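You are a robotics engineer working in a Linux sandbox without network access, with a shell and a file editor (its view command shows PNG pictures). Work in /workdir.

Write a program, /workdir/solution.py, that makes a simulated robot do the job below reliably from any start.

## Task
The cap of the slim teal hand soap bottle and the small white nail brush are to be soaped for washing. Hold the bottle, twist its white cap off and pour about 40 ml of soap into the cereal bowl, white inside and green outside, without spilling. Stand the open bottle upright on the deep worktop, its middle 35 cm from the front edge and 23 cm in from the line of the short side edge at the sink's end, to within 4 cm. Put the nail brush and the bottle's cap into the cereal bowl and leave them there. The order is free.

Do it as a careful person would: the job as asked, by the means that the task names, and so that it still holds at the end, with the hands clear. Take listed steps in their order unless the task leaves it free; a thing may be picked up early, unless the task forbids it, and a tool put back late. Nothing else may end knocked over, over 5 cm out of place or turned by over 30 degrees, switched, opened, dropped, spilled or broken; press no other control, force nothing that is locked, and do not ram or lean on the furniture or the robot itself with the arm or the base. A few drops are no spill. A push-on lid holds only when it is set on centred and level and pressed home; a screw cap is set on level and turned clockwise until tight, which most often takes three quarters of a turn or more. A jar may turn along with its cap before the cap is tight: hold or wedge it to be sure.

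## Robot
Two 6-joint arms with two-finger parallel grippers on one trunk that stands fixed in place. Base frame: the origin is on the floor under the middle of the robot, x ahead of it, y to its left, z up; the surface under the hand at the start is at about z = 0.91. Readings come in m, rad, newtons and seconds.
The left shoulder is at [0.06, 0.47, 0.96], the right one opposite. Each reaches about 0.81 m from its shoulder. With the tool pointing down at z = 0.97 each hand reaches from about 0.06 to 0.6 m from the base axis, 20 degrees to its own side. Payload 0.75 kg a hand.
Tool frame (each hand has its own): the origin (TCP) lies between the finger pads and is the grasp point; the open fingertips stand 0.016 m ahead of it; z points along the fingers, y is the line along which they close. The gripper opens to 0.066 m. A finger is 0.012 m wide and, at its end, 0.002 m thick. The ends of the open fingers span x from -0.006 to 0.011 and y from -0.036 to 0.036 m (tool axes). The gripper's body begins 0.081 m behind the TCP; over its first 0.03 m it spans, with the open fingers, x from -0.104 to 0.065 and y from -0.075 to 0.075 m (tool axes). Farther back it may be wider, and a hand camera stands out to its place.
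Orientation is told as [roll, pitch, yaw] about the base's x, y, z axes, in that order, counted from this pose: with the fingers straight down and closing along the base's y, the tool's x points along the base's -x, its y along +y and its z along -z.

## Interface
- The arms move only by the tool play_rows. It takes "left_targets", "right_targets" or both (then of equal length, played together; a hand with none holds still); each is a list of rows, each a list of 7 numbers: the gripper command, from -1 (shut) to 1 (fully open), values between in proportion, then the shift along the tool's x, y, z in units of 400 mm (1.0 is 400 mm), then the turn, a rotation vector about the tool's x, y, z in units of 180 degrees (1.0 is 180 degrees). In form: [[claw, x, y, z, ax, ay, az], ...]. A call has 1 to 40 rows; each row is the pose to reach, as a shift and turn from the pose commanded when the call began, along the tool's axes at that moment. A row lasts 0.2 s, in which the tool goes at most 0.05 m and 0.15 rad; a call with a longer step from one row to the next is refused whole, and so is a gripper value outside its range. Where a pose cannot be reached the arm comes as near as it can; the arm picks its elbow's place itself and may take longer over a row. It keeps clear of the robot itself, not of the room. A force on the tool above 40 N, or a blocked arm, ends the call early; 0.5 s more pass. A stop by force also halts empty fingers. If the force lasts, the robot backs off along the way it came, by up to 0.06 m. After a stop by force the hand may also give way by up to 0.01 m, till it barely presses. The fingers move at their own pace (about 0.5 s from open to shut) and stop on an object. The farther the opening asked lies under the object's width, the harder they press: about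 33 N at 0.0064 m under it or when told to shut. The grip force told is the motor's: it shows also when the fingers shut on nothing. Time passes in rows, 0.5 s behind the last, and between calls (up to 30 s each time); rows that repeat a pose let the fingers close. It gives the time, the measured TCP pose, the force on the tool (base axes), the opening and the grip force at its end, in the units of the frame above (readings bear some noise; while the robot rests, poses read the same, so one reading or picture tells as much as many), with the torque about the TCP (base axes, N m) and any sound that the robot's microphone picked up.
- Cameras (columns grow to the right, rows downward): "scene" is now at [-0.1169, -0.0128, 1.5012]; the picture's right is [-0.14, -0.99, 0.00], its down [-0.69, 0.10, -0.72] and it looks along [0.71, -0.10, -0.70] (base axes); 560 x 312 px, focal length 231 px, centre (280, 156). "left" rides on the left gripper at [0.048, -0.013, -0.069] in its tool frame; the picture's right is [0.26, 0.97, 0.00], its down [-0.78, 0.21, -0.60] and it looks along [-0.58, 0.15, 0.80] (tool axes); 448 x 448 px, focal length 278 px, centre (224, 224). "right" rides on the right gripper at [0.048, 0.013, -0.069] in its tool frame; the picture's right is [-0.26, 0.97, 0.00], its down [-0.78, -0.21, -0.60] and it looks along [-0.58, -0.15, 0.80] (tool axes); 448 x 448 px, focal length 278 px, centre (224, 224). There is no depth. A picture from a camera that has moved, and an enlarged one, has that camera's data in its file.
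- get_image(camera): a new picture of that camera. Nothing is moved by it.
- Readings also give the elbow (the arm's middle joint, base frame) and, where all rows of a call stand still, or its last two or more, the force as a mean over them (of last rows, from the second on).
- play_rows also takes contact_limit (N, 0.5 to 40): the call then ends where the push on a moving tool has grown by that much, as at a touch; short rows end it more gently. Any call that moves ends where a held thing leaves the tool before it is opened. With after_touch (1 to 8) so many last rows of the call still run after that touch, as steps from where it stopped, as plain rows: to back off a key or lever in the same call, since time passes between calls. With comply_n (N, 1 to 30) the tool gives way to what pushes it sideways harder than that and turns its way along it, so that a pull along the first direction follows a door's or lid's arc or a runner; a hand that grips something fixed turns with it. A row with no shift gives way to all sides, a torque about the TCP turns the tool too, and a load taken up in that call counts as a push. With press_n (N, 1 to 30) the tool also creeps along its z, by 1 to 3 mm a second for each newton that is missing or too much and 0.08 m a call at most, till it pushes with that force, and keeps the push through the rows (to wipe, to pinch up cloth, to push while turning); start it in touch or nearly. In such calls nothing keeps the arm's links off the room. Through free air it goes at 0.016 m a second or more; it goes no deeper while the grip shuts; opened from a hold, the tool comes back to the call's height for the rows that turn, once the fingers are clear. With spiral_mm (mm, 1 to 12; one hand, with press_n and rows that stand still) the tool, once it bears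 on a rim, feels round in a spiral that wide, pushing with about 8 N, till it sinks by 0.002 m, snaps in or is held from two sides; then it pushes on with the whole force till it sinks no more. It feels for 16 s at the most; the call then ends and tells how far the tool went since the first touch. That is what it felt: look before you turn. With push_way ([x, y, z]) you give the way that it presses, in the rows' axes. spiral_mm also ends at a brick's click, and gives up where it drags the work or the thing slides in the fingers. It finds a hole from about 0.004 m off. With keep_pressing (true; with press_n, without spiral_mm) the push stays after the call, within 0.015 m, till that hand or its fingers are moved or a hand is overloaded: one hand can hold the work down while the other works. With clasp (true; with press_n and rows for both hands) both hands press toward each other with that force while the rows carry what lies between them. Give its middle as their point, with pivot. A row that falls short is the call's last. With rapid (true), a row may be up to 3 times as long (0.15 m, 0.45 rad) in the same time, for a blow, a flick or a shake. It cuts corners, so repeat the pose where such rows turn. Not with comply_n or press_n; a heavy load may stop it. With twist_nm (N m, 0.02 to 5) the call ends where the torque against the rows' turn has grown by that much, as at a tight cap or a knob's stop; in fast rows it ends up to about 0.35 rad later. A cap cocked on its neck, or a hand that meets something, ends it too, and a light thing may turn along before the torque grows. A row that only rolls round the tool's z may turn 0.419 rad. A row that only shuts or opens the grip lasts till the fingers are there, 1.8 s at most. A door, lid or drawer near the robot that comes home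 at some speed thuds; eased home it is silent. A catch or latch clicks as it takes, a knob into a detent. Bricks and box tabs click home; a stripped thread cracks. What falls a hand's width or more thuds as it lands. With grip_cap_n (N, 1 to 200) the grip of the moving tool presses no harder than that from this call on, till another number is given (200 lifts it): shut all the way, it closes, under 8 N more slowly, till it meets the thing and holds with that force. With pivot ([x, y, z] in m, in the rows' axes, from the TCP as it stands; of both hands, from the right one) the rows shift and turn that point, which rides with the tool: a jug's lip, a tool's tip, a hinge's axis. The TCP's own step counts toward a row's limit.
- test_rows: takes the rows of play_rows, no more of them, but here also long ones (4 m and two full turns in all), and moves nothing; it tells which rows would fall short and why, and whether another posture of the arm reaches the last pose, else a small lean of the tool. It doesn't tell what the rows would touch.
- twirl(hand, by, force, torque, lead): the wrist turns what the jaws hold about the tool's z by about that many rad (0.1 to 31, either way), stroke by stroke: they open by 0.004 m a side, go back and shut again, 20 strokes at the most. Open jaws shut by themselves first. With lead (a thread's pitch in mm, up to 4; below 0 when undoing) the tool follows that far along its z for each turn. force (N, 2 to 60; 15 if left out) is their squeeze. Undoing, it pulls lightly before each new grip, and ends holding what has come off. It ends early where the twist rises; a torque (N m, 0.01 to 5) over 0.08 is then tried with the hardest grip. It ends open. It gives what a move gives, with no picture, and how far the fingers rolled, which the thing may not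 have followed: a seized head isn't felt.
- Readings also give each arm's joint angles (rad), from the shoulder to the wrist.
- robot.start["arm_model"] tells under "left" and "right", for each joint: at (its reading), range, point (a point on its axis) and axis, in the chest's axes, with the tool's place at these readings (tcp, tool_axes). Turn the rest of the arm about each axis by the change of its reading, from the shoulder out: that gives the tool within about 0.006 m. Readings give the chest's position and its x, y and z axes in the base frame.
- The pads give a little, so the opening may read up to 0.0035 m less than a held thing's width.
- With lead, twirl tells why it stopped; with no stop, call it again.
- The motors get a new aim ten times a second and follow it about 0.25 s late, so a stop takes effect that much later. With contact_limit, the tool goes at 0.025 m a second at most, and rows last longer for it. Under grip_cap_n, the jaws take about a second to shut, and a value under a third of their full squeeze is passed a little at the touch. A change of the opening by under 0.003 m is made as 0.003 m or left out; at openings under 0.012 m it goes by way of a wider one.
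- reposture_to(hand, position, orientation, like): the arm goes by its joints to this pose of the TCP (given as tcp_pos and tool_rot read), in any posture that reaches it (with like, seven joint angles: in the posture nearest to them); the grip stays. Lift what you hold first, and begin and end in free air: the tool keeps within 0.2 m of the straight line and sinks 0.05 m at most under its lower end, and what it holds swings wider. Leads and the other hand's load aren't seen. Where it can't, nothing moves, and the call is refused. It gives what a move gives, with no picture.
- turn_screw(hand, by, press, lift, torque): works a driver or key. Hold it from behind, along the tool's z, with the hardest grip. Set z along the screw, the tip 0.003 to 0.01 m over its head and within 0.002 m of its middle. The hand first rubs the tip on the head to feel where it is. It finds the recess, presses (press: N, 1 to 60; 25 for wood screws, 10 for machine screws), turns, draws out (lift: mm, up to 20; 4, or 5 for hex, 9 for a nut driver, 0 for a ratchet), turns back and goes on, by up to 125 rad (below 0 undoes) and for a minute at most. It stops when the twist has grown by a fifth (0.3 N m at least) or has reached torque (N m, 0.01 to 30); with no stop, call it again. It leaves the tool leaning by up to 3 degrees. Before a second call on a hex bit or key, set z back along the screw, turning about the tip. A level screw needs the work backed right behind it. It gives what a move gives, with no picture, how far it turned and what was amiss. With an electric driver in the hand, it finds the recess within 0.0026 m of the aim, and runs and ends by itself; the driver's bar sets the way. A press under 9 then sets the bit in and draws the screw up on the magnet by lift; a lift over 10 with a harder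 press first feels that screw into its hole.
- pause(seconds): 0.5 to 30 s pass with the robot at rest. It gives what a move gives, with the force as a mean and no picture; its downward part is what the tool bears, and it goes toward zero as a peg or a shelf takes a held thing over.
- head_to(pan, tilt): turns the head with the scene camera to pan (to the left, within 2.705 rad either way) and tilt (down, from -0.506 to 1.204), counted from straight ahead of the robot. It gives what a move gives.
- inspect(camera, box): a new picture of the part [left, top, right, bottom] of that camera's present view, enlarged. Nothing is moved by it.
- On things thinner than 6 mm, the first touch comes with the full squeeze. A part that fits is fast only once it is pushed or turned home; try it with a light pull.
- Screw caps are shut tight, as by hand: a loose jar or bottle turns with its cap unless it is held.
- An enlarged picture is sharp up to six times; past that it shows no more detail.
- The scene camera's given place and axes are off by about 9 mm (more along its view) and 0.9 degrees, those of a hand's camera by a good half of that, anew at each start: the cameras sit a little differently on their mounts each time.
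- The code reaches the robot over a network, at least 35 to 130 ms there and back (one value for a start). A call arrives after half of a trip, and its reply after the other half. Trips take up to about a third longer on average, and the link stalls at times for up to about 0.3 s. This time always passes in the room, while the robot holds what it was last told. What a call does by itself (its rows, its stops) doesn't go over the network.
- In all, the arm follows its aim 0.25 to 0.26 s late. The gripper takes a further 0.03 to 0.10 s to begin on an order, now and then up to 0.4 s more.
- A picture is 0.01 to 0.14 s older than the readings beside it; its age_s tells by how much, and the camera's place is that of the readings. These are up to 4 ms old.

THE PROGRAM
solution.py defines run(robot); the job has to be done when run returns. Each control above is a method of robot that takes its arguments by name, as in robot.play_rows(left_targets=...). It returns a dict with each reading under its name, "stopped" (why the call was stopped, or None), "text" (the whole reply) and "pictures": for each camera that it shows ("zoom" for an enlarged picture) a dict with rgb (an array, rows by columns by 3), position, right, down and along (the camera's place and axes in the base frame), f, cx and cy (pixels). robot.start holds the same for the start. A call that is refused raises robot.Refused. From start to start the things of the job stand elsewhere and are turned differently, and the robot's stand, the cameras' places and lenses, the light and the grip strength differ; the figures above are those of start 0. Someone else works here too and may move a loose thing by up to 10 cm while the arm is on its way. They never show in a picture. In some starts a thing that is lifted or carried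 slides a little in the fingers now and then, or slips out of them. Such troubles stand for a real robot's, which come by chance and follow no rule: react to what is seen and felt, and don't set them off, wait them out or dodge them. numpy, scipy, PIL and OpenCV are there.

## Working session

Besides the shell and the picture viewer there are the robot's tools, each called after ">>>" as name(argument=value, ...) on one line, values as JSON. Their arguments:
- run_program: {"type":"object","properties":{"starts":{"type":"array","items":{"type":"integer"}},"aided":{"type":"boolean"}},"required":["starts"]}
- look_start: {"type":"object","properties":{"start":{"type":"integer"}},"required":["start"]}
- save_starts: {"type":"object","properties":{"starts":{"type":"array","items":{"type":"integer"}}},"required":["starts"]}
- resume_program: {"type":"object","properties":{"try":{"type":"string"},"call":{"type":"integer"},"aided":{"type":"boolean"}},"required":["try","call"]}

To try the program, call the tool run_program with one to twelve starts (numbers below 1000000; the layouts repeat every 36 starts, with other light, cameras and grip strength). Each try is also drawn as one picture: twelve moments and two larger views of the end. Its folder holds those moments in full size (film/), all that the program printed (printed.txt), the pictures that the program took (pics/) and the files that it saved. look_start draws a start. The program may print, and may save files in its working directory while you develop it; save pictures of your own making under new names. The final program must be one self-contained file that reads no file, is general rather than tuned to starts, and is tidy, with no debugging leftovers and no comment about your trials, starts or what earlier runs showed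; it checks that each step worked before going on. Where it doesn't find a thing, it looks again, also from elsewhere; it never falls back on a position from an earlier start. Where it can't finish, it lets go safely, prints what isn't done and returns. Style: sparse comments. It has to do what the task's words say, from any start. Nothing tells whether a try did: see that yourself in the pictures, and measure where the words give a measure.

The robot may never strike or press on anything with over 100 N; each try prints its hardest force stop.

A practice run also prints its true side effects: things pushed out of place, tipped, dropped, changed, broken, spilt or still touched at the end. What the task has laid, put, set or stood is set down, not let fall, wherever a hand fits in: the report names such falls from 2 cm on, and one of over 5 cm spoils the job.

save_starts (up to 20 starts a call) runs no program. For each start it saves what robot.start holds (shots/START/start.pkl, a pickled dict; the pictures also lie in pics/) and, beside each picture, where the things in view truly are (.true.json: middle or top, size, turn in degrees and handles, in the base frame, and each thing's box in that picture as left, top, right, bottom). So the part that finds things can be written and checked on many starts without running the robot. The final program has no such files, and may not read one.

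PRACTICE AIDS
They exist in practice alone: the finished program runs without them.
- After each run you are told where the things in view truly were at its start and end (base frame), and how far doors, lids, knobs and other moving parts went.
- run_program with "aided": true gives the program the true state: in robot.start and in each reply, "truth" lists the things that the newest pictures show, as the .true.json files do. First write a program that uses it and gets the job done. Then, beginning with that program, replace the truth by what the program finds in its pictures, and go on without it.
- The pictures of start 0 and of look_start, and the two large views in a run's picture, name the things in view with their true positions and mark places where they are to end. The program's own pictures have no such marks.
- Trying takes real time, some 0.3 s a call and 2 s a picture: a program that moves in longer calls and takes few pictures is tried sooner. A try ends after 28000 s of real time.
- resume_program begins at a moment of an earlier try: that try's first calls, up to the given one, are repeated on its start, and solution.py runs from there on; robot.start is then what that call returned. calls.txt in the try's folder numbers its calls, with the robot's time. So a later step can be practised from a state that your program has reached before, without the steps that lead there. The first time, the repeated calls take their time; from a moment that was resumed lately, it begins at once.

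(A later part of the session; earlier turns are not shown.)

>>> run_program(starts=[40,42,44,48,51,52,53,54,55,56,58,59], aided=true)

```text
start 40: the program ran to its end; ended at 352 s after 275 calls; force stops 0; side effects: none; picture: runs/031_start40/film.png
truly, at the start (base frame, m): hand soap bottle middle [0.518, -0.12, 0.991], turned 2.0 degrees; cereal bowl middle [0.355, -0.196, 0.944], turned -105.0 degrees; deep worktop top [0.64, 0.27, 0.91], turned -90.0 degrees; nail brush middle [0.372, -0.025, 0.929], turned 75.0 degrees; lid middle [0.518, -0.12, 1.068], turned 2.0 degrees; mug middle [0.37, 0.432, 0.957], turned -90.0 degrees; mug middle [0.37, 0.582, 0.957], turned -90.0 degrees; scrubbing brush middle [0.37, 0.293, 0.952], turned -90.0 degrees; tumbler middle [0.37, 0.75, 0.956], turned -90.0 degrees; side plate middle [0.613, 0.44, 0.92], turned -90.0 degrees
truly, at the end (base frame, m): hand soap bottle middle [0.606, -0.146, 0.991], turned -15.0 degrees; cereal bowl middle [0.355, -0.196, 0.944], turned -105.0 degrees; deep worktop top [0.64, 0.27, 0.91], turned -90.0 degrees; nail brush middle [0.353, -0.193, 0.941], turned 46.0 degrees; lid middle [0.371, -0.211, 0.925], turned -99.0 degrees; mug middle [0.37, 0.432, 0.957], turned -90.0 degrees; mug middle [0.37, 0.582, 0.957], turned -90.0 degrees; scrubbing brush middle [0.37, 0.293, 0.952], turned -90.0 degrees; tumbler middle [0.37, 0.75, 0.956], turned -90.0 degrees; side plate middle [0.613, 0.44, 0.92], turned -90.0 degrees; wide utensil drawer middle [0.465, 0.518, 0.756], slid to 0.0 (shut 0.0, open 0.42); spoon middle [0.605, 0.297, 0.919], turned -10.0 degrees; potato middle [0.585, 0.185, 0.939], turned -70.0 degrees
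truly, parts that move: wide utensil drawer slides from 0 (shut) to 420 (open) mm: 0 at the start, 0 to 0 on the way, 0 at the end; soap pump slides from 0 (shut) to 13 (open) mm: -0 at the start, -0 to -0 on the way, -0 at the end; kettle lid turns from 0 (shut) to 82 (open) degrees: -0 at the start, -0 to -0 on the way, -0 at the end; cutlery drawer slides from 0 (shut) to 420 (open) mm: 0 at the start, 0 to 0 on the way, 0 at the end
END 342 s, poured 39.6 off goal 7

start 42: the program ran to its end; ended at 325 s after 257 calls; force stops 0; side effects: none; picture: runs/031_start42/film.png
truly, at the start (base frame, m): hand soap bottle middle [0.556, -0.027, 0.991], turned 180.0 degrees; cereal bowl middle [0.404, -0.235, 0.944], turned -96.0 degrees; deep worktop top [0.64, 0.32, 0.91], turned -90.0 degrees; nail brush middle [0.37, 0.169, 0.929], turned 50.0 degrees; lid middle [0.556, -0.027, 1.068], turned 180.0 degrees; mug middle [0.37, 0.482, 0.957], turned -90.0 degrees; scrubbing brush middle [0.37, 0.343, 0.952], turned -90.0 degrees; mug middle [0.37, 0.632, 0.957], turned -90.0 degrees; side plate middle [0.613, 0.49, 0.92], turned -90.0 degrees; tumbler middle [0.37, 0.8, 0.956], turned -90.0 degrees; potato middle [0.585, 0.235, 0.939], turned -70.0 degrees; spoon middle [0.605, 0.347, 0.919], turned -10.0 degrees; wide utensil drawer middle [0.465, 0.568, 0.756], slid to 0.0 (shut 0.0, open 0.42)
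truly, at the end (base frame, m): hand soap bottle middle [0.605, -0.097, 0.991], turned 167.0 degrees; cereal bowl middle [0.404, -0.235, 0.944], turned -96.0 degrees; deep worktop top [0.64, 0.32, 0.91], turned -90.0 degrees; nail brush middle [0.414, -0.218, 0.94], turned 149.0 degrees; lid middle [0.411, -0.255, 0.925], turned 112.0 degrees; mug middle [0.37, 0.482, 0.957], turned -90.0 degrees; scrubbing brush middle [0.37, 0.343, 0.952], turned -90.0 degrees; mug middle [0.37, 0.632, 0.957], turned -90.0 degrees; side plate middle [0.613, 0.49, 0.92], turned -90.0 degrees; tumbler middle [0.37, 0.8, 0.956], turned -90.0 degrees; potato middle [0.585, 0.235, 0.939], turned -70.0 degrees; spoon middle [0.605, 0.347, 0.919], turned -10.0 degrees; wide utensil drawer middle [0.465, 0.568, 0.756], slid to 0.0 (shut 0.0, open 0.42)
truly, parts that move: wide utensil drawer slides from 0 (shut) to 420 (open) mm: 0 at the start, 0 to 0 on the way, 0 at the end; soap pump slides from 0 (shut) to 13 (open) mm: -0 at the start, -0 to -0 on the way, -0 at the end; kettle lid turns from 0 (shut) to 82 (open) degrees: -0 at the start, -0 to -0 on the way, -0 at the end; cutlery drawer slides from 0 (shut) to 420 (open) mm: 0 at the start, 0 to 0 on the way, 0 at the end; towel drawer slides from 0 (shut) to 420 (open) mm: 0 at the start, 0 to 0 on the way, 0 at the end
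END 317 s, poured 43.0 off goal 6

start 44: the program ran to its end; ended at 318 s after 236 calls; force stops 0; side effects: none; picture: runs/031_start44/film.png
truly, at the start (base frame, m): hand soap bottle middle [0.556, 0.16, 0.991], turned -149.0 degrees; cereal bowl middle [0.334, -0.014, 0.944], turned 143.0 degrees; deep worktop top [0.64, 0.52, 0.91], turned -90.0 degrees; nail brush middle [0.351, 0.185, 0.929], turned -72.0 degrees; lid middle [0.556, 0.16, 1.068], turned -149.0 degrees; cucumber end middle [0.575, 0.335, 0.933], turned -90.0 degrees; carrot top middle [0.6, 0.29, 0.933], turned -90.0 degrees; scrubbing brush middle [0.37, 0.543, 0.952], turned -90.0 degrees
truly, at the end (base frame, m): hand soap bottle middle [0.605, 0.101, 0.991], turned 165.0 degrees; cereal bowl middle [0.334, -0.014, 0.944], turned 143.0 degrees; deep worktop top [0.64, 0.52, 0.91], turned -90.0 degrees; nail brush middle [0.33, -0.025, 0.952], turned -112.0 degrees; lid middle [0.319, -0.012, 0.925], turned 56.0 degrees; scrubbing brush middle [0.37, 0.543, 0.952], turned -90.0 degrees; mug middle [0.37, 0.682, 0.957], turned -90.0 degrees; potato middle [0.585, 0.435, 0.939], turned -70.0 degrees; cucumber end middle [0.575, 0.335, 0.933], turned -90.0 degrees; carrot top middle [0.6, 0.29, 0.933], turned -90.0 degrees; spoon middle [0.605, 0.547, 0.919], turned -10.0 degrees; plastic board middle [0.63, 0.36, 0.915], turned -90.0 degrees; potato middle [0.66, 0.415, 0.939], turned -20.0 degrees; mug middle [0.37, 0.832, 0.957], turned -90.0 degrees; squeezed lime half middle [0.65, 0.325, 0.932], turned -90.0 degrees; side plate middle [0.613, 0.69, 0.92], turned -90.0 degrees
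truly, parts that move: cutlery drawer slides from 0 (shut) to 420 (open) mm: 0 at the start, 0 to 0 on the way, 0 at the end; kettle lid turns from 0 (shut) to 82 (open) degrees: -0 at the start, -0 to -0 on the way, -0 at the end; towel drawer slides from 0 (shut) to 420 (open) mm: 0 at the start, 0 to 0 on the way, 0 at the end
END 310 s, poured 47.2 off goal 5

start 48: the program ran to its end; ended at 359 s after 292 calls; force stops 0; side effects: none; picture: runs/031_start48/film.png
truly, at the start (base frame, m): hand soap bottle middle [0.58, 0.022, 0.991], turned -59.0 degrees; cereal bowl middle [0.429, -0.114, 0.944], turned -39.0 degrees; deep worktop top [0.69, 0.37, 0.91], turned -90.0 degrees; nail brush middle [0.417, 0.167, 0.929], turned -120.0 degrees; lid middle [0.58, 0.022, 1.068], turned -59.0 degrees; scrubbing brush middle [0.42, 0.393, 0.952], turned -90.0 degrees; cucumber end middle [0.625, 0.185, 0.933], turned -90.0 degrees
truly, at the end (base frame, m): hand soap bottle middle [0.652, -0.048, 0.991], turned 62.0 degrees; cereal bowl middle [0.429, -0.114, 0.944], turned -39.0 degrees; deep worktop top [0.69, 0.37, 0.91], turned -90.0 degrees; nail brush middle [0.422, -0.111, 0.942], turned -136.0 degrees; lid middle [0.448, -0.122, 0.925], turned 51.0 degrees; scrubbing brush middle [0.42, 0.393, 0.952], turned -90.0 degrees; mug middle [0.42, 0.532, 0.957], turned -90.0 degrees; mug middle [0.42, 0.682, 0.957], turned -90.0 degrees; potato middle [0.635, 0.285, 0.939], turned -70.0 degrees; side plate middle [0.663, 0.54, 0.92], turned -90.0 degrees
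truly, parts that move: cutlery drawer slides from 0 (shut) to 420 (open) mm: 0 at the start, 0 to 0 on the way, 0 at the end; kettle lid turns from 0 (shut) to 82 (open) degrees: -0 at the start, -0 to -0 on the way, -0 at the end
END 351 s, poured 42.8 off goal 3

start 51: the program ran to its end; ended at 334 s after 267 calls; force stops 0; side effects: none; picture: runs/031_start51/film.png
truly, at the start (base frame, m): hand soap bottle middle [0.53, -0.08, 0.991], turned 0.0 degrees; cereal bowl middle [0.457, -0.245, 0.944], turned 143.0 degrees; deep worktop top [0.64, 0.32, 0.91], turned -90.0 degrees; nail brush middle [0.394, -0.028, 0.929], turned 54.0 degrees; lid middle [0.53, -0.08, 1.068], turned 0.0 degrees; mug middle [0.37, 0.482, 0.957], turned -90.0 degrees; scrubbing brush middle [0.37, 0.343, 0.952], turned -90.0 degrees; mug middle [0.37, 0.632, 0.957], turned -90.0 degrees; side plate middle [0.613, 0.49, 0.92], turned -90.0 degrees; tumbler middle [0.37, 0.8, 0.956], turned -90.0 degrees; potato middle [0.585, 0.235, 0.939], turned -70.0 degrees; spoon middle [0.605, 0.347, 0.919], turned -10.0 degrees
truly, at the end (base frame, m): hand soap bottle middle [0.606, -0.097, 0.991], turned -12.0 degrees; cereal bowl middle [0.457, -0.245, 0.944], turned 143.0 degrees; deep worktop top [0.64, 0.32, 0.91], turned -90.0 degrees; nail brush middle [0.45, -0.24, 0.943], turned 63.0 degrees; lid middle [0.477, -0.254, 0.925], turned -10.0 degrees; mug middle [0.37, 0.482, 0.957], turned -90.0 degrees; scrubbing brush middle [0.37, 0.343, 0.952], turned -90.0 degrees; mug middle [0.37, 0.632, 0.957], turned -90.0 degrees; side plate middle [0.613, 0.49, 0.92], turned -90.0 degrees; tumbler middle [0.37, 0.8, 0.956], turned -90.0 degrees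; potato middle [0.585, 0.235, 0.939], turned -70.0 degrees; spoon middle [0.605, 0.347, 0.919], turned -10.0 degrees; wide utensil drawer middle [0.465, 0.568, 0.756], slid to 0.0 (shut 0.0, open 0.42)
truly, parts that move: wide utensil drawer slides from 0 (shut) to 420 (open) mm: 0 at the start, 0 to 0 on the way, 0 at the end; soap pump slides from 0 (shut) to 13 (open) mm: -0 at the start, -0 to -0 on the way, -0 at the end; kettle lid turns from 0 (shut) to 82 (open) degrees: -0 at the start, -0 to -0 on the way, -0 at the end; cutlery drawer slides from 0 (shut) to 420 (open) mm: 0 at the start, 0 to 0 on the way, 0 at the end
END 326 s, poured 40.5 off goal 7

start 52: the program ran to its end; ended at 439 s after 354 calls; force stops 0; side effects: none; picture: runs/031_start52/film.png
truly, at the start (base frame, m): hand soap bottle middle [0.59, -0.04, 0.991], turned -136.0 degrees; cereal bowl middle [0.421, -0.136, 0.944], turned -135.0 degrees; deep worktop top [0.69, 0.37, 0.91], turned -90.0 degrees; nail brush middle [0.375, 0.149, 0.929], turned -167.0 degrees; lid middle [0.59, -0.04, 1.068], turned -136.0 degrees; mug middle [0.42, 0.532, 0.957], turned -90.0 degrees; scrubbing brush middle [0.42, 0.393, 0.952], turned -90.0 degrees; mug middle [0.42, 0.682, 0.957], turned -90.0 degrees; potato middle [0.635, 0.285, 0.939], turned -70.0 degrees; side plate middle [0.663, 0.54, 0.92], turned -90.0 degrees
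truly, at the end (base frame, m): hand soap bottle middle [0.659, -0.048, 0.991], turned -165.0 degrees; cereal bowl middle [0.421, -0.136, 0.944], turned -135.0 degrees; deep worktop top [0.69, 0.37, 0.91], turned -90.0 degrees; nail brush middle [0.416, -0.131, 0.948], turned 134.0 degrees; mug middle [0.42, 0.532, 0.957], turned -90.0 degrees; scrubbing brush middle [0.42, 0.393, 0.952], turned -90.0 degrees; mug middle [0.42, 0.682, 0.957], turned -90.0 degrees; side plate middle [0.663, 0.54, 0.92], turned -90.0 degrees; potato middle [0.635, 0.285, 0.939], turned -70.0 degrees; tumbler middle [0.42, 0.85, 0.956], turned -90.0 degrees
truly, parts that move: cutlery drawer slides from 0 (shut) to 420 (open) mm: 0 at the start, 0 to 0 on the way, 0 at the end; kettle lid turns from 0 (shut) to 82 (open) degrees: -0 at the start, -0 to -0 on the way, -0 at the end; towel drawer slides from 0 (shut) to 420 (open) mm: 0 at the start, 0 to 0 on the way, 0 at the end
240 Trouble in standing the bottle in its place: the bottle has slid in the fingers
382 Trouble in putting the nail brush in the bowl: the nail brush has been moved
END 432 s, poured 41.9 off goal 9

start 53: the program ran to its end; ended at 423 s after 354 calls; force stops 0; side effects: none; picture: runs/031_start53/film.png
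truly, at the start (base frame, m): hand soap bottle middle [0.559, -0.084, 0.991], turned 173.0 degrees; cereal bowl middle [0.384, -0.129, 0.944], turned 18.0 degrees; deep worktop top [0.64, 0.32, 0.91], turned -90.0 degrees; nail brush middle [0.398, 0.104, 0.929], turned 4.0 degrees; lid middle [0.559, -0.084, 1.068], turned 173.0 degrees; mug middle [0.37, 0.482, 0.957], turned -90.0 degrees; scrubbing brush middle [0.37, 0.343, 0.952], turned -90.0 degrees; mug middle [0.37, 0.632, 0.957], turned -90.0 degrees; side plate middle [0.613, 0.49, 0.92], turned -90.0 degrees; tumbler middle [0.37, 0.8, 0.956], turned -90.0 degrees; potato middle [0.585, 0.235, 0.939], turned -70.0 degrees; spoon middle [0.605, 0.347, 0.919], turned -10.0 degrees
truly, at the end (base frame, m): hand soap bottle middle [0.611, -0.1, 0.991], turned -101.0 degrees; cereal bowl middle [0.385, -0.128, 0.944], turned 18.0 degrees; deep worktop top [0.64, 0.32, 0.91], turned -90.0 degrees; nail brush middle [0.385, -0.128, 0.939], turned -4.0 degrees; lid middle [0.386, -0.16, 0.931], turned -68.0 degrees; mug middle [0.37, 0.482, 0.957], turned -90.0 degrees; scrubbing brush middle [0.37, 0.343, 0.952], turned -90.0 degrees; mug middle [0.37, 0.632, 0.957], turned -90.0 degrees; side plate middle [0.613, 0.49, 0.92], turned -90.0 degrees; tumbler middle [0.37, 0.8, 0.956], turned -90.0 degrees; potato middle [0.585, 0.235, 0.939], turned -70.0 degrees; spoon middle [0.605, 0.347, 0.919], turned -10.0 degrees; wide utensil drawer middle [0.465, 0.568, 0.756], slid to 0.0 (shut 0.0, open 0.42)
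truly, parts that move: wide utensil drawer slides from 0 (shut) to 420 (open) mm: 0 at the start, 0 to 0 on the way, 0 at the end; soap pump slides from 0 (shut) to 13 (open) mm: -0 at the start, -0 to -0 on the way, -0 at the end; kettle lid turns from 0 (shut) to 82 (open) degrees: -0 at the start, -0 to -0 on the way, -0 at the end; cutlery drawer slides from 0 (shut) to 420 (open) mm: 0 at the start, 0 to 0 on the way, 0 at the end; towel drawer slides from 0 (shut) to 420 (open) mm: 0 at the start, 0 to 0 on the way, 0 at the end
269 Trouble in putting the cap in the bowl: the cap has been moved
286 Trouble in putting the cap in the bowl: the cap has been moved
302 Trouble in putting the nail brush in the bowl: the nail brush has been moved
END 415 s, poured 45.8 off goal 11

start 54: the program ran to its end; ended at 402 s after 328 calls; force stops 0; side effects: none; picture: runs/031_start54/film.png
truly, at the start (base frame, m): hand soap bottle middle [0.515, 0.067, 0.991], turned 91.0 degrees; cereal bowl middle [0.412, -0.153, 0.944], turned -102.0 degrees; deep worktop top [0.64, 0.42, 0.91], turned -90.0 degrees; nail brush middle [0.478, 0.175, 0.929], turned 51.0 degrees; lid middle [0.515, 0.067, 1.068], turned 91.0 degrees; scrubbing brush middle [0.37, 0.443, 0.952], turned -90.0 degrees; cucumber end middle [0.575, 0.235, 0.933], turned -90.0 degrees; carrot top middle [0.6, 0.19, 0.933], turned -90.0 degrees
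truly, at the end (base frame, m): hand soap bottle middle [0.598, -0.002, 0.991], turned 60.0 degrees; cereal bowl middle [0.412, -0.153, 0.944], turned -102.0 degrees; deep worktop top [0.64, 0.42, 0.91], turned -90.0 degrees; nail brush middle [0.396, -0.158, 0.938], turned 109.0 degrees; lid middle [0.434, -0.154, 0.925], turned 119.0 degrees; scrubbing brush middle [0.37, 0.443, 0.952], turned -90.0 degrees; mug middle [0.37, 0.582, 0.957], turned -90.0 degrees; mug middle [0.37, 0.732, 0.957], turned -90.0 degrees; potato middle [0.585, 0.335, 0.939], turned -70.0 degrees; side plate middle [0.613, 0.59, 0.92], turned -90.0 degrees; spoon middle [0.605, 0.447, 0.919], turned -10.0 degrees; cucumber end middle [0.575, 0.235, 0.933], turned -90.0 degrees; potato middle [0.66, 0.315, 0.939], turned -20.0 degrees; plastic board middle [0.63, 0.26, 0.915], turned -90.0 degrees
truly, parts that move: cutlery drawer slides from 0 (shut) to 420 (open) mm: 0 at the start, 0 to 0 on the way, 0 at the end; kettle lid turns from 0 (shut) to 82 (open) degrees: -0 at the start, -0 to -0 on the way, -0 at the end; towel drawer slides from 0 (shut) to 420 (open) mm: 0 at the start, 0 to 0 on the way, 0 at the end
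214 Trouble in standing the bottle in its place: the bottle has slid in the fingers
348 Trouble in putting the nail brush in the bowl: the nail brush has been moved
END 394 s, poured 37.5 off goal 3

start 55: the program ran to its end; ended at 371 s after 268 calls; force stops 0; side effects: none; picture: runs/031_start55/film.png
truly, at the start (base frame, m): hand soap bottle middle [0.532, 0.068, 0.991], turned -37.0 degrees; cereal bowl middle [0.446, -0.144, 0.944], turned -121.0 degrees; deep worktop top [0.64, 0.42, 0.91], turned -90.0 degrees; nail brush middle [0.417, 0.212, 0.929], turned 138.0 degrees; lid middle [0.532, 0.068, 1.068], turned -37.0 degrees; cucumber end middle [0.575, 0.235, 0.933], turned -90.0 degrees; scrubbing brush middle [0.37, 0.443, 0.952], turned -90.0 degrees; carrot top middle [0.6, 0.19, 0.933], turned -90.0 degrees
truly, at the end (base frame, m): hand soap bottle middle [0.6, -0.001, 0.991], turned -15.0 degrees; cereal bowl middle [0.446, -0.144, 0.944], turned -121.0 degrees; deep worktop top [0.64, 0.42, 0.91], turned -90.0 degrees; nail brush middle [0.461, -0.134, 0.938], turned 123.0 degrees; lid middle [0.432, -0.147, 0.925], turned -139.0 degrees; scrubbing brush middle [0.37, 0.443, 0.952], turned -90.0 degrees; mug middle [0.37, 0.582, 0.957], turned -90.0 degrees; mug middle [0.37, 0.732, 0.957], turned -90.0 degrees; potato middle [0.585, 0.335, 0.939], turned -70.0 degrees; side plate middle [0.613, 0.59, 0.92], turned -90.0 degrees; spoon middle [0.605, 0.447, 0.919], turned -10.0 degrees; cucumber end middle [0.575, 0.235, 0.933], turned -90.0 degrees; potato middle [0.66, 0.315, 0.939], turned -20.0 degrees
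truly, parts that move: cutlery drawer slides from 0 (shut) to 420 (open) mm: 0 at the start, 0 to 0 on the way, 0 at the end; kettle lid turns from 0 (shut) to 82 (open) degrees: -0 at the start, -0 to -0 on the way, -0 at the end; towel drawer slides from 0 (shut) to 420 (open) mm: 0 at the start, 0 to 0 on the way, 0 at the end
END 363 s, poured 45.4 off goal 1

start 56: the program ran to its end; ended at 380 s after 300 calls; force stops 0; side effects: none; picture: runs/031_start56/film.png
truly, at the start (base frame, m): hand soap bottle middle [0.553, -0.069, 0.991], turned 42.0 degrees; cereal bowl middle [0.343, -0.162, 0.944], turned 174.0 degrees; deep worktop top [0.64, 0.42, 0.91], turned -90.0 degrees; nail brush middle [0.378, 0.243, 0.929], turned 12.0 degrees; lid middle [0.553, -0.069, 1.068], turned 42.0 degrees; scrubbing brush middle [0.37, 0.443, 0.952], turned -90.0 degrees; mug middle [0.37, 0.582, 0.957], turned -90.0 degrees; mug middle [0.37, 0.732, 0.957], turned -90.0 degrees; potato middle [0.585, 0.335, 0.939], turned -70.0 degrees; side plate middle [0.613, 0.59, 0.92], turned -90.0 degrees; spoon middle [0.605, 0.447, 0.919], turned -10.0 degrees; cucumber end middle [0.575, 0.235, 0.933], turned -90.0 degrees; potato middle [0.66, 0.315, 0.939], turned -20.0 degrees
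truly, at the end (base frame, m): hand soap bottle middle [0.608, 0.003, 0.991], turned 54.0 degrees; cereal bowl middle [0.343, -0.162, 0.944], turned 174.0 degrees; deep worktop top [0.64, 0.42, 0.91], turned -90.0 degrees; nail brush middle [0.337, -0.158, 0.948], turned 156.0 degrees; scrubbing brush middle [0.37, 0.443, 0.952], turned -90.0 degrees; mug middle [0.37, 0.582, 0.957], turned -90.0 degrees; mug middle [0.37, 0.732, 0.957], turned -90.0 degrees; potato middle [0.585, 0.335, 0.939], turned -70.0 degrees; side plate middle [0.613, 0.59, 0.92], turned -90.0 degrees; spoon middle [0.605, 0.447, 0.919], turned -10.0 degrees; cucumber end middle [0.575, 0.235, 0.933], turned -90.0 degrees; potato middle [0.66, 0.315, 0.939], turned -20.0 degrees
truly, parts that move: kettle lid turns from 0 (shut) to 82 (open) degrees: -0 at the start, -0 to -0 on the way, -0 at the end; cutlery drawer slides from 0 (shut) to 420 (open) mm: 0 at the start, 0 to 0 on the way, 0 at the end; towel drawer slides from 0 (shut) to 420 (open) mm: 0 at the start, 0 to 0 on the way, 0 at the end
293 Trouble in putting the nail brush in the bowl: the nail brush has been moved
END 372 s, poured 40.3 off goal 9

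start 58: the program ran to its end; ended at 345 s after 279 calls; force stops 0; side effects: none; picture: runs/031_start58/film.png
truly, at the start (base frame, m): hand soap bottle middle [0.517, -0.078, 0.991], turned -94.0 degrees; cereal bowl middle [0.363, -0.198, 0.944], turned 19.0 degrees; deep worktop top [0.64, 0.32, 0.91], turned -90.0 degrees; nail brush middle [0.414, 0.055, 0.929], turned 58.0 degrees; lid middle [0.517, -0.078, 1.068], turned -94.0 degrees; mug middle [0.37, 0.482, 0.957], turned -90.0 degrees; scrubbing brush middle [0.37, 0.343, 0.952], turned -90.0 degrees; mug middle [0.37, 0.632, 0.957], turned -90.0 degrees; side plate middle [0.613, 0.49, 0.92], turned -90.0 degrees; tumbler middle [0.37, 0.8, 0.956], turned -90.0 degrees; potato middle [0.585, 0.235, 0.939], turned -70.0 degrees; spoon middle [0.605, 0.347, 0.919], turned -10.0 degrees; wide utensil drawer middle [0.465, 0.568, 0.756], slid to 0.0 (shut 0.0, open 0.42)
truly, at the end (base frame, m): hand soap bottle middle [0.604, -0.099, 0.991], turned 160.0 degrees; cereal bowl middle [0.363, -0.198, 0.944], turned 19.0 degrees; deep worktop top [0.64, 0.32, 0.91], turned -90.0 degrees; nail brush middle [0.363, -0.199, 0.939], turned -14.0 degrees; lid middle [0.341, -0.224, 0.932], turned 143.0 degrees; mug middle [0.37, 0.482, 0.957], turned -90.0 degrees; scrubbing brush middle [0.37, 0.343, 0.952], turned -90.0 degrees; mug middle [0.37, 0.632, 0.957], turned -90.0 degrees; side plate middle [0.613, 0.49, 0.92], turned -90.0 degrees; tumbler middle [0.37, 0.8, 0.956], turned -90.0 degrees; potato middle [0.585, 0.235, 0.939], turned -70.0 degrees; spoon middle [0.605, 0.347, 0.919], turned -10.0 degrees; wide utensil drawer middle [0.465, 0.568, 0.756], slid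 to 0.0 (shut 0.0, open 0.42)
truly, parts that move: wide utensil drawer slides from 0 (shut) to 420 (open) mm: 0 at the start, 0 to 0 on the way, 0 at the end; soap pump slides from 0 (shut) to 13 (open) mm: -0 at the start, -0 to -0 on the way, -0 at the end; kettle lid turns from 0 (shut) to 82 (open) degrees: -0 at the start, -0 to -0 on the way, -0 at the end; cutlery drawer slides from 0 (shut) to 420 (open) mm: 0 at the start, 0 to 0 on the way, 0 at the end
END 338 s, poured 48.5 off goal 4

start 59: the program ran to its end; ended at 412 s after 326 calls; force stops 0; side effects: none; picture: runs/031_start59/film.png
truly, at the start (base frame, m): hand soap bottle middle [0.515, 0.11, 0.991], turned -73.0 degrees; cereal bowl middle [0.522, -0.062, 0.944], turned 9.0 degrees; deep worktop top [0.64, 0.52, 0.91], turned -90.0 degrees; nail brush middle [0.366, 0.309, 0.929], turned -1.0 degrees; lid middle [0.515, 0.11, 1.068], turned -73.0 degrees; cucumber end middle [0.575, 0.335, 0.933], turned -90.0 degrees; carrot top middle [0.6, 0.29, 0.933], turned -90.0 degrees; scrubbing brush middle [0.37, 0.543, 0.952], turned -90.0 degrees; potato middle [0.585, 0.435, 0.939], turned -70.0 degrees
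truly, at the end (base frame, m): hand soap bottle middle [0.61, 0.099, 0.991], turned -18.0 degrees; cereal bowl middle [0.522, -0.062, 0.944], turned 9.0 degrees; deep worktop top [0.64, 0.52, 0.91], turned -90.0 degrees; nail brush middle [0.522, -0.062, 0.939], turned -163.0 degrees; scrubbing brush middle [0.37, 0.543, 0.952], turned -90.0 degrees; mug middle [0.37, 0.682, 0.957], turned -90.0 degrees; potato middle [0.585, 0.435, 0.939], turned -70.0 degrees; cucumber end middle [0.575, 0.335, 0.933], turned -90.0 degrees; carrot top middle [0.6, 0.29, 0.933], turned -90.0 degrees; spoon middle [0.605, 0.547, 0.919], turned -10.0 degrees; plastic board middle [0.63, 0.36, 0.915], turned -90.0 degrees; potato middle [0.66, 0.415, 0.939], turned -20.0 degrees; squeezed lime half middle [0.65, 0.325, 0.932], turned -90.0 degrees; mug middle [0.37, 0.832, 0.957], turned -90.0 degrees; side plate middle [0.613, 0.69, 0.92], turned -90.0 degrees
truly, parts that move: cutlery drawer slides from 0 (shut) to 420 (open) mm: 0 at the start, 0 to 0 on the way, 0 at the end; kettle lid turns from 0 (shut) to 82 (open) degrees: -0 at the start, -0 to -0 on the way, -0 at the end; towel drawer slides from 0 (shut) to 420 (open) mm: 0 at the start, 0 to 0 on the way, 0 at the end
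314 Trouble in putting the nail brush in the bowl: the nail brush has been moved
END 405 s, poured 44.4 off goal 10
```

```bash
cd /workdir; for s in 52 53 54 56 59; do echo == $s; grep -B7 -A2 "has been moved" runs/031_start$s/dev.txt | cut -c1-170; done; grep END runs/031_start*/dev.txt | sed 's/.*start//' | cut -c1-330
```

```text
== 52
[290 373.0]    grip right 0.054 0.0542 lag [-2. -0.  2.]
[292 380.6]    MOVED nail brush [0.393, 0.132, 0.929] -> [0.406, 0.08, 0.929] yaw 45.0 45.0 tilt 0
[295 382.4]    MOVED nail brush [0.406, 0.08, 0.929] -> [0.415, 0.045, 0.929] yaw 45.0 45.0 tilt 0
[296 382.4]    respot nail brush head no score 0.24 share 0.00 shift [6. 3.] err [-14.  89.] yaw -13
[296 382.4]    spot nail brush head no score 0.25 share 0.00 shift [ 8. 16.] err [-12. 102.] yaw -30
[297 382.4]    VACATED nail brush hand
[297 382.4]    respot nail brush hand no score 0.00 share 0.08 shift [ 16. -17.] err [-4. 68.] yaw -12
[297 382.4] ## Trouble in putting the nail brush in the bowl: the nail brush has been moved
[299 384.6]    spot nail brush head no score 0.30 share 0.28 shift [ 20. -65.] err [-0. 20.] yaw -75
[300 384.6]    spot nail brush head no score 0.30 share 0.30 shift [ 20. -67.] err [-1. 19.] yaw -71
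== 53
[197 254.2]    left cap [0.308, 0.015, 0.917] yaw -173.0 tilt 0 meant [0.315 0.012 0.91 ]
[197 254.2] > pick cap right 
[199 260.7]    grip right 0.054 0.0539 lag [-2.  1.  2.]
[201 266.9]    respot bowl head no score 0.52 share 0.17 shift [  7. -10.] err [ 8. -9.] yaw 0
[201 266.9]    spot bowl head no score 0.52 share 0.17 shift [  7. -10.] err [ 8. -9.] yaw 0
[206 269.1]    respot cap head no score 0.04 share 0.00 shift [-8. 12.] err [-7. 12.] yaw 0
[206 269.1]    spot cap head OK score 0.63 share 0.58 shift [38. 91.] err [39. 91.] yaw 0
[206 269.1] ## Trouble in putting the cap in the bowl: the cap has been moved
[208 271.0]    spot cap head no score 0.20 share 0.00 shift [-40.  32.] err [-39.  32.] yaw 0
[209 271.0]    spot cap head no score 0.20 share 0.00 shift [-40.  32.] err [-39.  32.] yaw 0
--
[214 271.0] > sink cap
[215 271.0]    spot cap head OK score 0.60 share 0.55 shift [-0.  0.] err [126. 115.] yaw 0
[215 271.0] > pick cap left 
[217 281.4]    grip left 0.054 0.0541 lag [-0. -1.  3.]
[220 285.9]    respot cap head no score 0.24 share 0.70 shift [  4. -23.] err [130.  92.] yaw 0
[220 285.9]    spot cap head no score 0.27 share 0.70 shift [  4. -23.] err [130.  91.] yaw 0
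[220 285.9]    VACATED cap head
[220 285.9] ## Trouble in putting the cap in the bowl: the cap has been moved
[222 287.6]    spot cap head no score 0.26 share 0.70 shift [  4. -23.] err [130.  91.] yaw 0
[223 287.6]    spot cap head no score 0.27 share 0.70 shift [  4. -23.] err [130.  91.] yaw 0
[228 287.6] > sink nail brush
[229 287.6] > pick nail brush left 
[230 291.2]    grip left 0.054 0.0541 lag [ 1. -1.  2.]
[235 301.9]    respot nail brush head no score 0.31 share 0.41 shift [-2. -0.] err [ 1. -1.] yaw -1
[235 301.9]    spot nail brush head OK score 0.62 share 0.68 shift [ 44. -38.] err [ 47. -39.] yaw -75
[235 301.9] ## Trouble in putting the nail brush in the bowl: the nail brush has been moved
[240 304.1] > sink nail brush
[241 304.1] > pick nail brush left 
== 54
[268 329.1]    left nail brush [0.393, 0.111, 0.929] yaw 46.0 tilt 0 meant [0.383 0.109 0.91 ]
[268 329.1]    spot nail brush head no score 0.61 share 0.48 shift [7. 3.] err [-3.  2.] yaw 4
[270 334.9] > pick nail brush right 
[271 338.1]    grip right 0.054 0.0544 lag [-2.  0.  2.]
[273 346.0]    MOVED nail brush [0.393, 0.111, 0.929] -> [0.332, 0.111, 0.929] yaw 46.0 45.0 tilt 0
[278 348.4]    respot nail brush head no score 0.06 share 0.00 shift [-8. -6.] err [53. -7.] yaw -5
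[278 348.4]    spot nail brush head OK score 0.91 share 0.88 shift [-61.  -1.] err [-1. -1.] yaw -1
[278 348.4] ## Trouble in putting the nail brush in the bowl: the nail brush has been moved
[280 350.3]    spot nail brush head OK score 0.98 share 0.89 shift [-61.  -1.] err [-1. -1.] yaw -1
[282 350.3]    spot bottle head no score 0.51 share 0.49 shift [-1.  0.] err [-5. -0.] yaw -3
== 56
[219 277.6]    in soap cap hand True
[222 277.6] > sink nail brush
[223 277.6] > pick nail brush left 
[225 286.9]    grip left 0.054 0.0545 lag [-2.  1.  0.]
[227 292.8]    MOVED nail brush [0.378, 0.243, 0.929] -> [0.354, 0.18, 0.929] yaw 12.0 12.0 tilt 0
[227 292.8]    respot nail brush head no score 0.01 share 0.22 shift [-3. -3.] err [21. 58.] yaw 15
[227 292.8]    spot nail brush head OK score 0.96 share 0.96 shift [-24. -63.] err [ 1. -2.] yaw -1
[227 292.8] ## Trouble in putting the nail brush in the bowl: the nail brush has been moved
[229 294.7]    spot nail brush head no score 0.24 share 0.00 shift [11. 44.] err [ 35. 105.] yaw 3
[230 294.7]    spot nail brush head no score 0.24 share 0.00 shift [11. 44.] err [ 36. 105.] yaw 3
== 59
[237 297.6]    left nail brush [0.386, 0.137, 0.929] yaw 46.0 tilt 0 meant [0.382 0.138 0.91 ]
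[237 297.6] > pick nail brush right 
[239 304.2]    grip right 0.054 0.0545 lag [-3. -0.  3.]
[241 311.6]    MOVED nail brush [0.386, 0.137, 0.929] -> [0.402, 0.184, 0.929] yaw 46.0 46.0 tilt 0
[244 313.5]    MOVED nail brush [0.402, 0.184, 0.929] -> [0.41, 0.209, 0.929] yaw 46.0 45.0 tilt 0
[245 313.5]    respot nail brush head no score 0.21 share 0.15 shift [-4.  0.] err [-31. -74.] yaw 17
[245 313.5]    spot nail brush head OK score 0.97 share 0.98 shift [24. 72.] err [-3. -3.] yaw -2
[245 313.5] ## Trouble in putting the nail brush in the bowl: the nail brush has been moved
[247 315.4]    spot nail brush head OK score 0.68 share 0.90 shift [23. 71.] err [-4. -4.] yaw -0
[248 315.4]    spot bowl head no score 0.06 share 0.00 shift [10.  6.] err [9. 5.] yaw 0
40/dev.txt:[271 342.5] END poured 39.62287139892578 goal [ 0.604 -0.151  0.91 ] {'hand soap bottle': ([0.606, -0.146, 0.991], 0), 'cereal bowl': ([0.355, -0.196, 0.944], 0), 'nail brush': ([0.353, -0.193, 0.941], 8), 'lid': ([0.371, -0.211, 0.925], 0)}
42/dev.txt:[253 316.9] END poured 43.021240234375 goal [ 0.607 -0.102  0.91 ] {'hand soap bottle': ([0.605, -0.097, 0.991], 0), 'cereal bowl': ([0.404, -0.235, 0.944], 0), 'nail brush': ([0.414, -0.218, 0.94], 65), 'lid': ([0.411, -0.255, 0.925], 0)}
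44/dev.txt:[232 310.3] END poured 47.233856201171875 goal [0.603 0.099 0.91 ] {'hand soap bottle': ([0.605, 0.101, 0.991], 0), 'cereal bowl': ([0.334, -0.014, 0.944], 0), 'nail brush': ([0.33, -0.025, 0.952], 8), 'lid': ([0.319, -0.012, 0.925], 0)}
48/dev.txt:[288 351.0] END poured 42.785179138183594 goal [ 0.652 -0.049  0.91 ] {'hand soap bottle': ([0.652, -0.048, 0.991], 0), 'cereal bowl': ([0.429, -0.114, 0.944], 0), 'nail brush': ([0.422, -0.111, 0.942], 10), 'lid': ([0.448, -0.122, 0.925], 0)}
51/dev.txt:[263 325.9] END poured 40.53411865234375 goal [ 0.608 -0.098  0.91 ] {'hand soap bottle': ([0.606, -0.097, 0.991], 0), 'cereal bowl': ([0.457, -0.245, 0.944], 0), 'nail brush': ([0.45, -0.24, 0.943], 16), 'lid': ([0.477, -0.254, 0.925], 0)}
52/dev.txt:[350 432.0] END poured 41.87037658691406 goal [ 0.65 -0.05  0.91] {'hand soap bottle': ([0.659, -0.048, 0.991], 0), 'cereal bowl': ([0.421, -0.136, 0.944], 0), 'nail brush': ([0.416, -0.131, 0.948], 21), 'lid': ([0.436, -0.151, 0.927], 8)}
53/dev.txt:[350 415.2] END poured 45.753807067871094 goal [ 0.605 -0.098  0.91 ] {'hand soap bottle': ([0.611, -0.1, 0.991], 0), 'cereal bowl': ([0.385, -0.128, 0.944], 0), 'nail brush': ([0.385, -0.128, 0.939], 4), 'lid': ([0.386, -0.16, 0.931], 30)}
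54/dev.txt:[324 394.2] END poured 37.520673751831055 goal [ 0.603 -0.001  0.91 ] {'hand soap bottle': ([0.598, -0.002, 0.991], 0), 'cereal bowl': ([0.412, -0.153, 0.944], 0), 'nail brush': ([0.396, -0.158, 0.938], 68), 'lid': ([0.434, -0.154, 0.925], 0)}
55/dev.txt:[264 363.1] END poured 45.37159729003906 goal [ 0.613 -0.002  0.91 ] {'hand soap bottle': ([0.6, -0.001, 0.991], 0), 'cereal bowl': ([0.446, -0.144, 0.944], 0), 'nail brush': ([0.461, -0.134, 0.938], 69), 'lid': ([0.432, -0.147, 0.925], 0)}
56/dev.txt:[296 371.7] END poured 40.29110145568848 goal [ 0.602 -0.001  0.91 ] {'hand soap bottle': ([0.608, 0.003, 0.991], 0), 'cereal bowl': ([0.343, -0.162, 0.944], 0), 'nail brush': ([0.337, -0.158, 0.948], 21), 'lid': ([0.359, -0.175, 0.925], 0)}
58/dev.txt:[275 337.9] END poured 48.54924774169922 goal [ 0.605 -0.101  0.91 ] {'hand soap bottle': ([0.604, -0.099, 0.991], 0), 'cereal bowl': ([0.363, -0.198, 0.944], 0), 'nail brush': ([0.363, -0.199, 0.939], 4), 'lid': ([0.341, -0.224, 0.932], 35)}
59/dev.txt:[322 405.0] END poured 44.384904861450195 goal [0.602 0.098 0.91 ] {'hand soap bottle': ([0.61, 0.099, 0.991], 0), 'cereal bowl': ([0.522, -0.062, 0.944], 0), 'nail brush': ([0.522, -0.062, 0.939], 4), 'lid': ([0.522, -0.029, 0.932], 34)}
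```

```bash
cd /workdir; sed -n '/> sink cap/,$p' runs/031_start53/dev.txt | grep -v "down\|grip" | cut -c1-150 | head -90; cat t46.py; cat t48.py
```

```text
[181 237.2] > sink cap
[183 242.7]    held cap off (tool axes) [ 7. -5.  1.] tilt true/own 5 4 w 0.0251
[197 254.2]    left cap [0.308, 0.015, 0.917] yaw -173.0 tilt 0 meant [0.315 0.012 0.91 ]
[197 254.2] > pick cap right 
[201 266.9]    respot bowl head no score 0.52 share 0.17 shift [  7. -10.] err [ 8. -9.] yaw 0
[201 266.9]    spot bowl head no score 0.52 share 0.17 shift [  7. -10.] err [ 8. -9.] yaw 0
[206 269.1]    respot cap head no score 0.04 share 0.00 shift [-8. 12.] err [-7. 12.] yaw 0
[206 269.1]    spot cap head OK score 0.63 share 0.58 shift [38. 91.] err [39. 91.] yaw 0
[206 269.1] ## Trouble in putting the cap in the bowl: the cap has been moved
[208 271.0]    spot cap head no score 0.20 share 0.00 shift [-40.  32.] err [-39.  32.] yaw 0
[209 271.0]    spot cap head no score 0.20 share 0.00 shift [-40.  32.] err [-39.  32.] yaw 0
[211 271.0]    spot cap head OK score 0.66 share 0.55 shift [ 3. -2.] err [126. 114.] yaw 0
[212 271.0]    spot bowl head no score 0.14 share 0.23 shift [ 0. -1.] err [ 1. -0.] yaw 0
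[214 271.0] > sink cap
[215 271.0]    spot cap head OK score 0.60 share 0.55 shift [-0.  0.] err [126. 115.] yaw 0
[215 271.0] > pick cap left 
[220 285.9]    respot cap head no score 0.24 share 0.70 shift [  4. -23.] err [130.  92.] yaw 0
[220 285.9]    spot cap head no score 0.27 share 0.70 shift [  4. -23.] err [130.  91.] yaw 0
[220 285.9]    VACATED cap head
[220 285.9] ## Trouble in putting the cap in the bowl: the cap has been moved
[222 287.6]    spot cap head no score 0.26 share 0.70 shift [  4. -23.] err [130.  91.] yaw 0
[223 287.6]    spot cap head no score 0.27 share 0.70 shift [  4. -23.] err [130.  91.] yaw 0
[228 287.6] > sink nail brush
[229 287.6] > pick nail brush left 
[235 301.9]    respot nail brush head no score 0.31 share 0.41 shift [-2. -0.] err [ 1. -1.] yaw -1
[235 301.9]    spot nail brush head OK score 0.62 share 0.68 shift [ 44. -38.] err [ 47. -39.] yaw -75
[235 301.9] ## Trouble in putting the nail brush in the bowl: the nail brush has been moved
[240 304.1] > sink nail brush
[241 304.1] > pick nail brush left 
[248 309.2]    respot nail brush hand OK score 0.71 share 0.91 shift [2. 2.] err [5. 1.] yaw 0
[253 311.2]    respot nail brush hand OK score 0.49 share 0.74 shift [-0. -0.] err [5. 1.] yaw -1
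[260 319.6]    held nail brush off (tool axes) [-3. -1. -2.] tilt true/own 0 0 w 0.0269
[268 327.8]    left nail brush [0.417, 0.047, 0.929] yaw 23.0 tilt 0 meant [0.42  0.047 0.91 ]
[268 327.8] > pick nail brush right 
[280 346.6]    respot nail brush hand OK score 0.72 share 0.90 shift [-8.  6.] err [-6.  5.] yaw 1
[287 351.1]    respot nail brush head no score 0.26 share 0.36 shift [ 6. -2.] err [0. 3.] yaw 7
[287 351.1]    spot nail brush head no score 0.32 share 0.32 shift [-4.  5.] err [-10.  10.] yaw 31
[289 351.1]    respot nail brush hand OK score 0.58 share 0.93 shift [0. 0.] err [-6.  6.] yaw 1
[298 362.5]    held nail brush off (tool axes) [ 8.  1. -1.] tilt true/own 14 14 w 0.0269
[298 362.5]    rim hand True share 0.86 err [-5.  5.] yaw 0
[304 369.8]    left nail brush [0.384, -0.129, 0.939] yaw -16.0 tilt 4 meant [ 0.379 -0.124  0.917]
[304 369.8]    in soap nail brush hand True
[306 369.8]    spot bottle head no score 0.41 share 0.35 shift [-2.  3.] err [-3.  1.] yaw 50
[307 369.8] > sink cap
[308 369.8] > pick cap right 
[316 377.2]    respot cap hand OK score 0.61 share 1.00 shift [-6.  5.] err [-5.  5.] yaw 0
[323 381.7]    respot cap hand OK score 0.65 share 0.94 shift [-0. -0.] err [-5.  5.] yaw 0
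[334 402.2]    held cap off (tool axes) [-4.  7.  5.] tilt true/own 13 14 w 0.0253
[334 402.2]    rim hand False share 0.21 err [-7. -4.] yaw 0
[342 410.4]    left cap [0.386, -0.16, 0.931] yaw -68.0 tilt 30 meant [ 0.386 -0.148  0.917]
[342 410.4]    in soap cap hand True
[344 410.4] > check_result
[350 415.2] END poured 45.753807067871094 goal [ 0.605 -0.098  0.91 ] {'hand soap bottle': ([0.611, -0.1, 0.991], 0), 'cereal bowl': ([0.385, -0.128, 
[352 419.2]    spot bottle hand OK score 0.47 share 0.96 shift [-4.  4.] err [-5.  2.] yaw 1
from lg import *
ims=[]
for arg in sys.argv[1:]:
  run,ns=arg.split(':'); ns=[int(x) for x in ns.split(',')]; L=load(run)
  for n in ns:
    e=[e for e in L if e['n']==n and 'fit' in e and e['kind']!='held'][-1]
    v=view_of(e); t=thing_of(e); T=true_pose(e,t); im=e['rgb'].copy()
    draw(im,v,t.parts_at(Pose(*e['fit'])),(255,0,0))
    if T: draw(im,v,t.parts_at(T),(0,255,0))
    ims+=[label(im,'%s %d %s'%(run[4:],e['n'],e['kind'])),grey(t.evidence(v)*.8*v.clear+.2*v.clear)]
sheet(ims,4,'v/a.png',w=420)
import re,glob,collections,numpy as np
S=collections.defaultdict(list)
for f in sorted(glob.glob('runs/02[78]_*/dev.txt'))+sorted(glob.glob('runs/03*/dev.txt')):
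    for l in open(f):
        m=re.match(r'\[\s*(\d+)\s+([\d.]+)\]\s+(spot|respot) (.*?) (hand|head) (OK|no) score (\S+) share (\S+) shift \[(.*?)\] err \[(.*?)\]',l)
        if m:
            e=np.hypot(*map(float,m[10].split())); sh=np.hypot(*map(float,m[9].split()))
            S[m[3],m[4],m[5],'true' if e<14 else 'false' if e>30 else 'mid'].append((float(m[7])*float(m[8]),f[5:16].strip('/'),int(m[1]),m[7],m[8]))
for k in sorted(S):
    if k[3]=='mid': continue
    v=sorted(S[k],reverse=k[3]=='false')[:4]; print(*k,len(S[k]),' '.join('%.2f(%s:%d)'%(x[0],x[1].replace('_start','/'),x[2]) for x in v))
```

```bash
cd /workdir; cat lg.py; python3 t46.py 031_start53:206,211,220,235
```

```text
import pickle, numpy as np, cv2, sys, glob
src=''.join(open(f).read() for f in sorted(glob.glob('/workdir/src/[a-k]_*.py')))
exec(compile(src,'sol','exec'),globals())
np.set_printoptions(suppress=True, linewidth=200, precision=3)
NAMES = {'bottle': 'hand soap bottle', 'cap': 'lid', 'nail brush': 'nail brush', 'bowl': 'cereal bowl'}
def load(run):
    return pickle.load(open('/workdir/runs/%s/log.pkl'%run,'rb'))
def view_of(e):
    v=View.__new__(View); v.rgb=e['rgb'].astype(np.float32); v.f=e['f']; v.centre=e['centre']; v.pose=Pose(*e['pose']); v.close=e['close']
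    v.size=np.array(v.rgb.shape[1::-1]); return v.grade(e['tint'])
def thing_of(e):
    t={'bottle':Bottle,'cap':Cap,'nail brush':Brush,'bowl':Bowl}[e.get('thing','bowl')]()
    if t.name=='bottle' and not e.get('capped',True): t.lose_cap()
    return t
def true_pose(e,t):
    x=e['truth'].get(NAMES[t.name])
    return x and standing(*x['centre'][:2],np.radians(x['yaw']))
def draw(img,v,parts,col):
    m=v.mask(parts); c,_=cv2.findContours(m,cv2.RETR_EXTERNAL,cv2.CHAIN_APPROX_NONE); cv2.drawContours(img,c,-1,col,1); return img
def grey(a): return np.ascontiguousarray(np.repeat(np.uint8(np.clip(a,0,1)*255)[...,None],3,2))
def sheet(imgs,cols,path,w=448):
    imgs=[cv2.resize(np.ascontiguousarray(i),(w,int(i.shape[0]*w/i.shape[1])),interpolation=cv2.INTER_AREA) for i in imgs]
    rows=[]
    for k in range(0,len(imgs),cols):
        r=imgs[k:k+cols]; h=max(i.shape[0] for i in r)
        r=[np.pad(i,((0,h-i.shape[0]),(0,0),(0,0))) for i in r]+[np.zeros((h,w,3),np.uint8)]*(cols-len(r))
        rows.append(np.hstack(r))
    cv2.imwrite(path,np.vstack(rows)[...,::-1])
def label(img,s):
    cv2.putText(img,s,(3,14),cv2.FONT_HERSHEY_SIMPLEX,0.5,(255,255,0),1); return img
```

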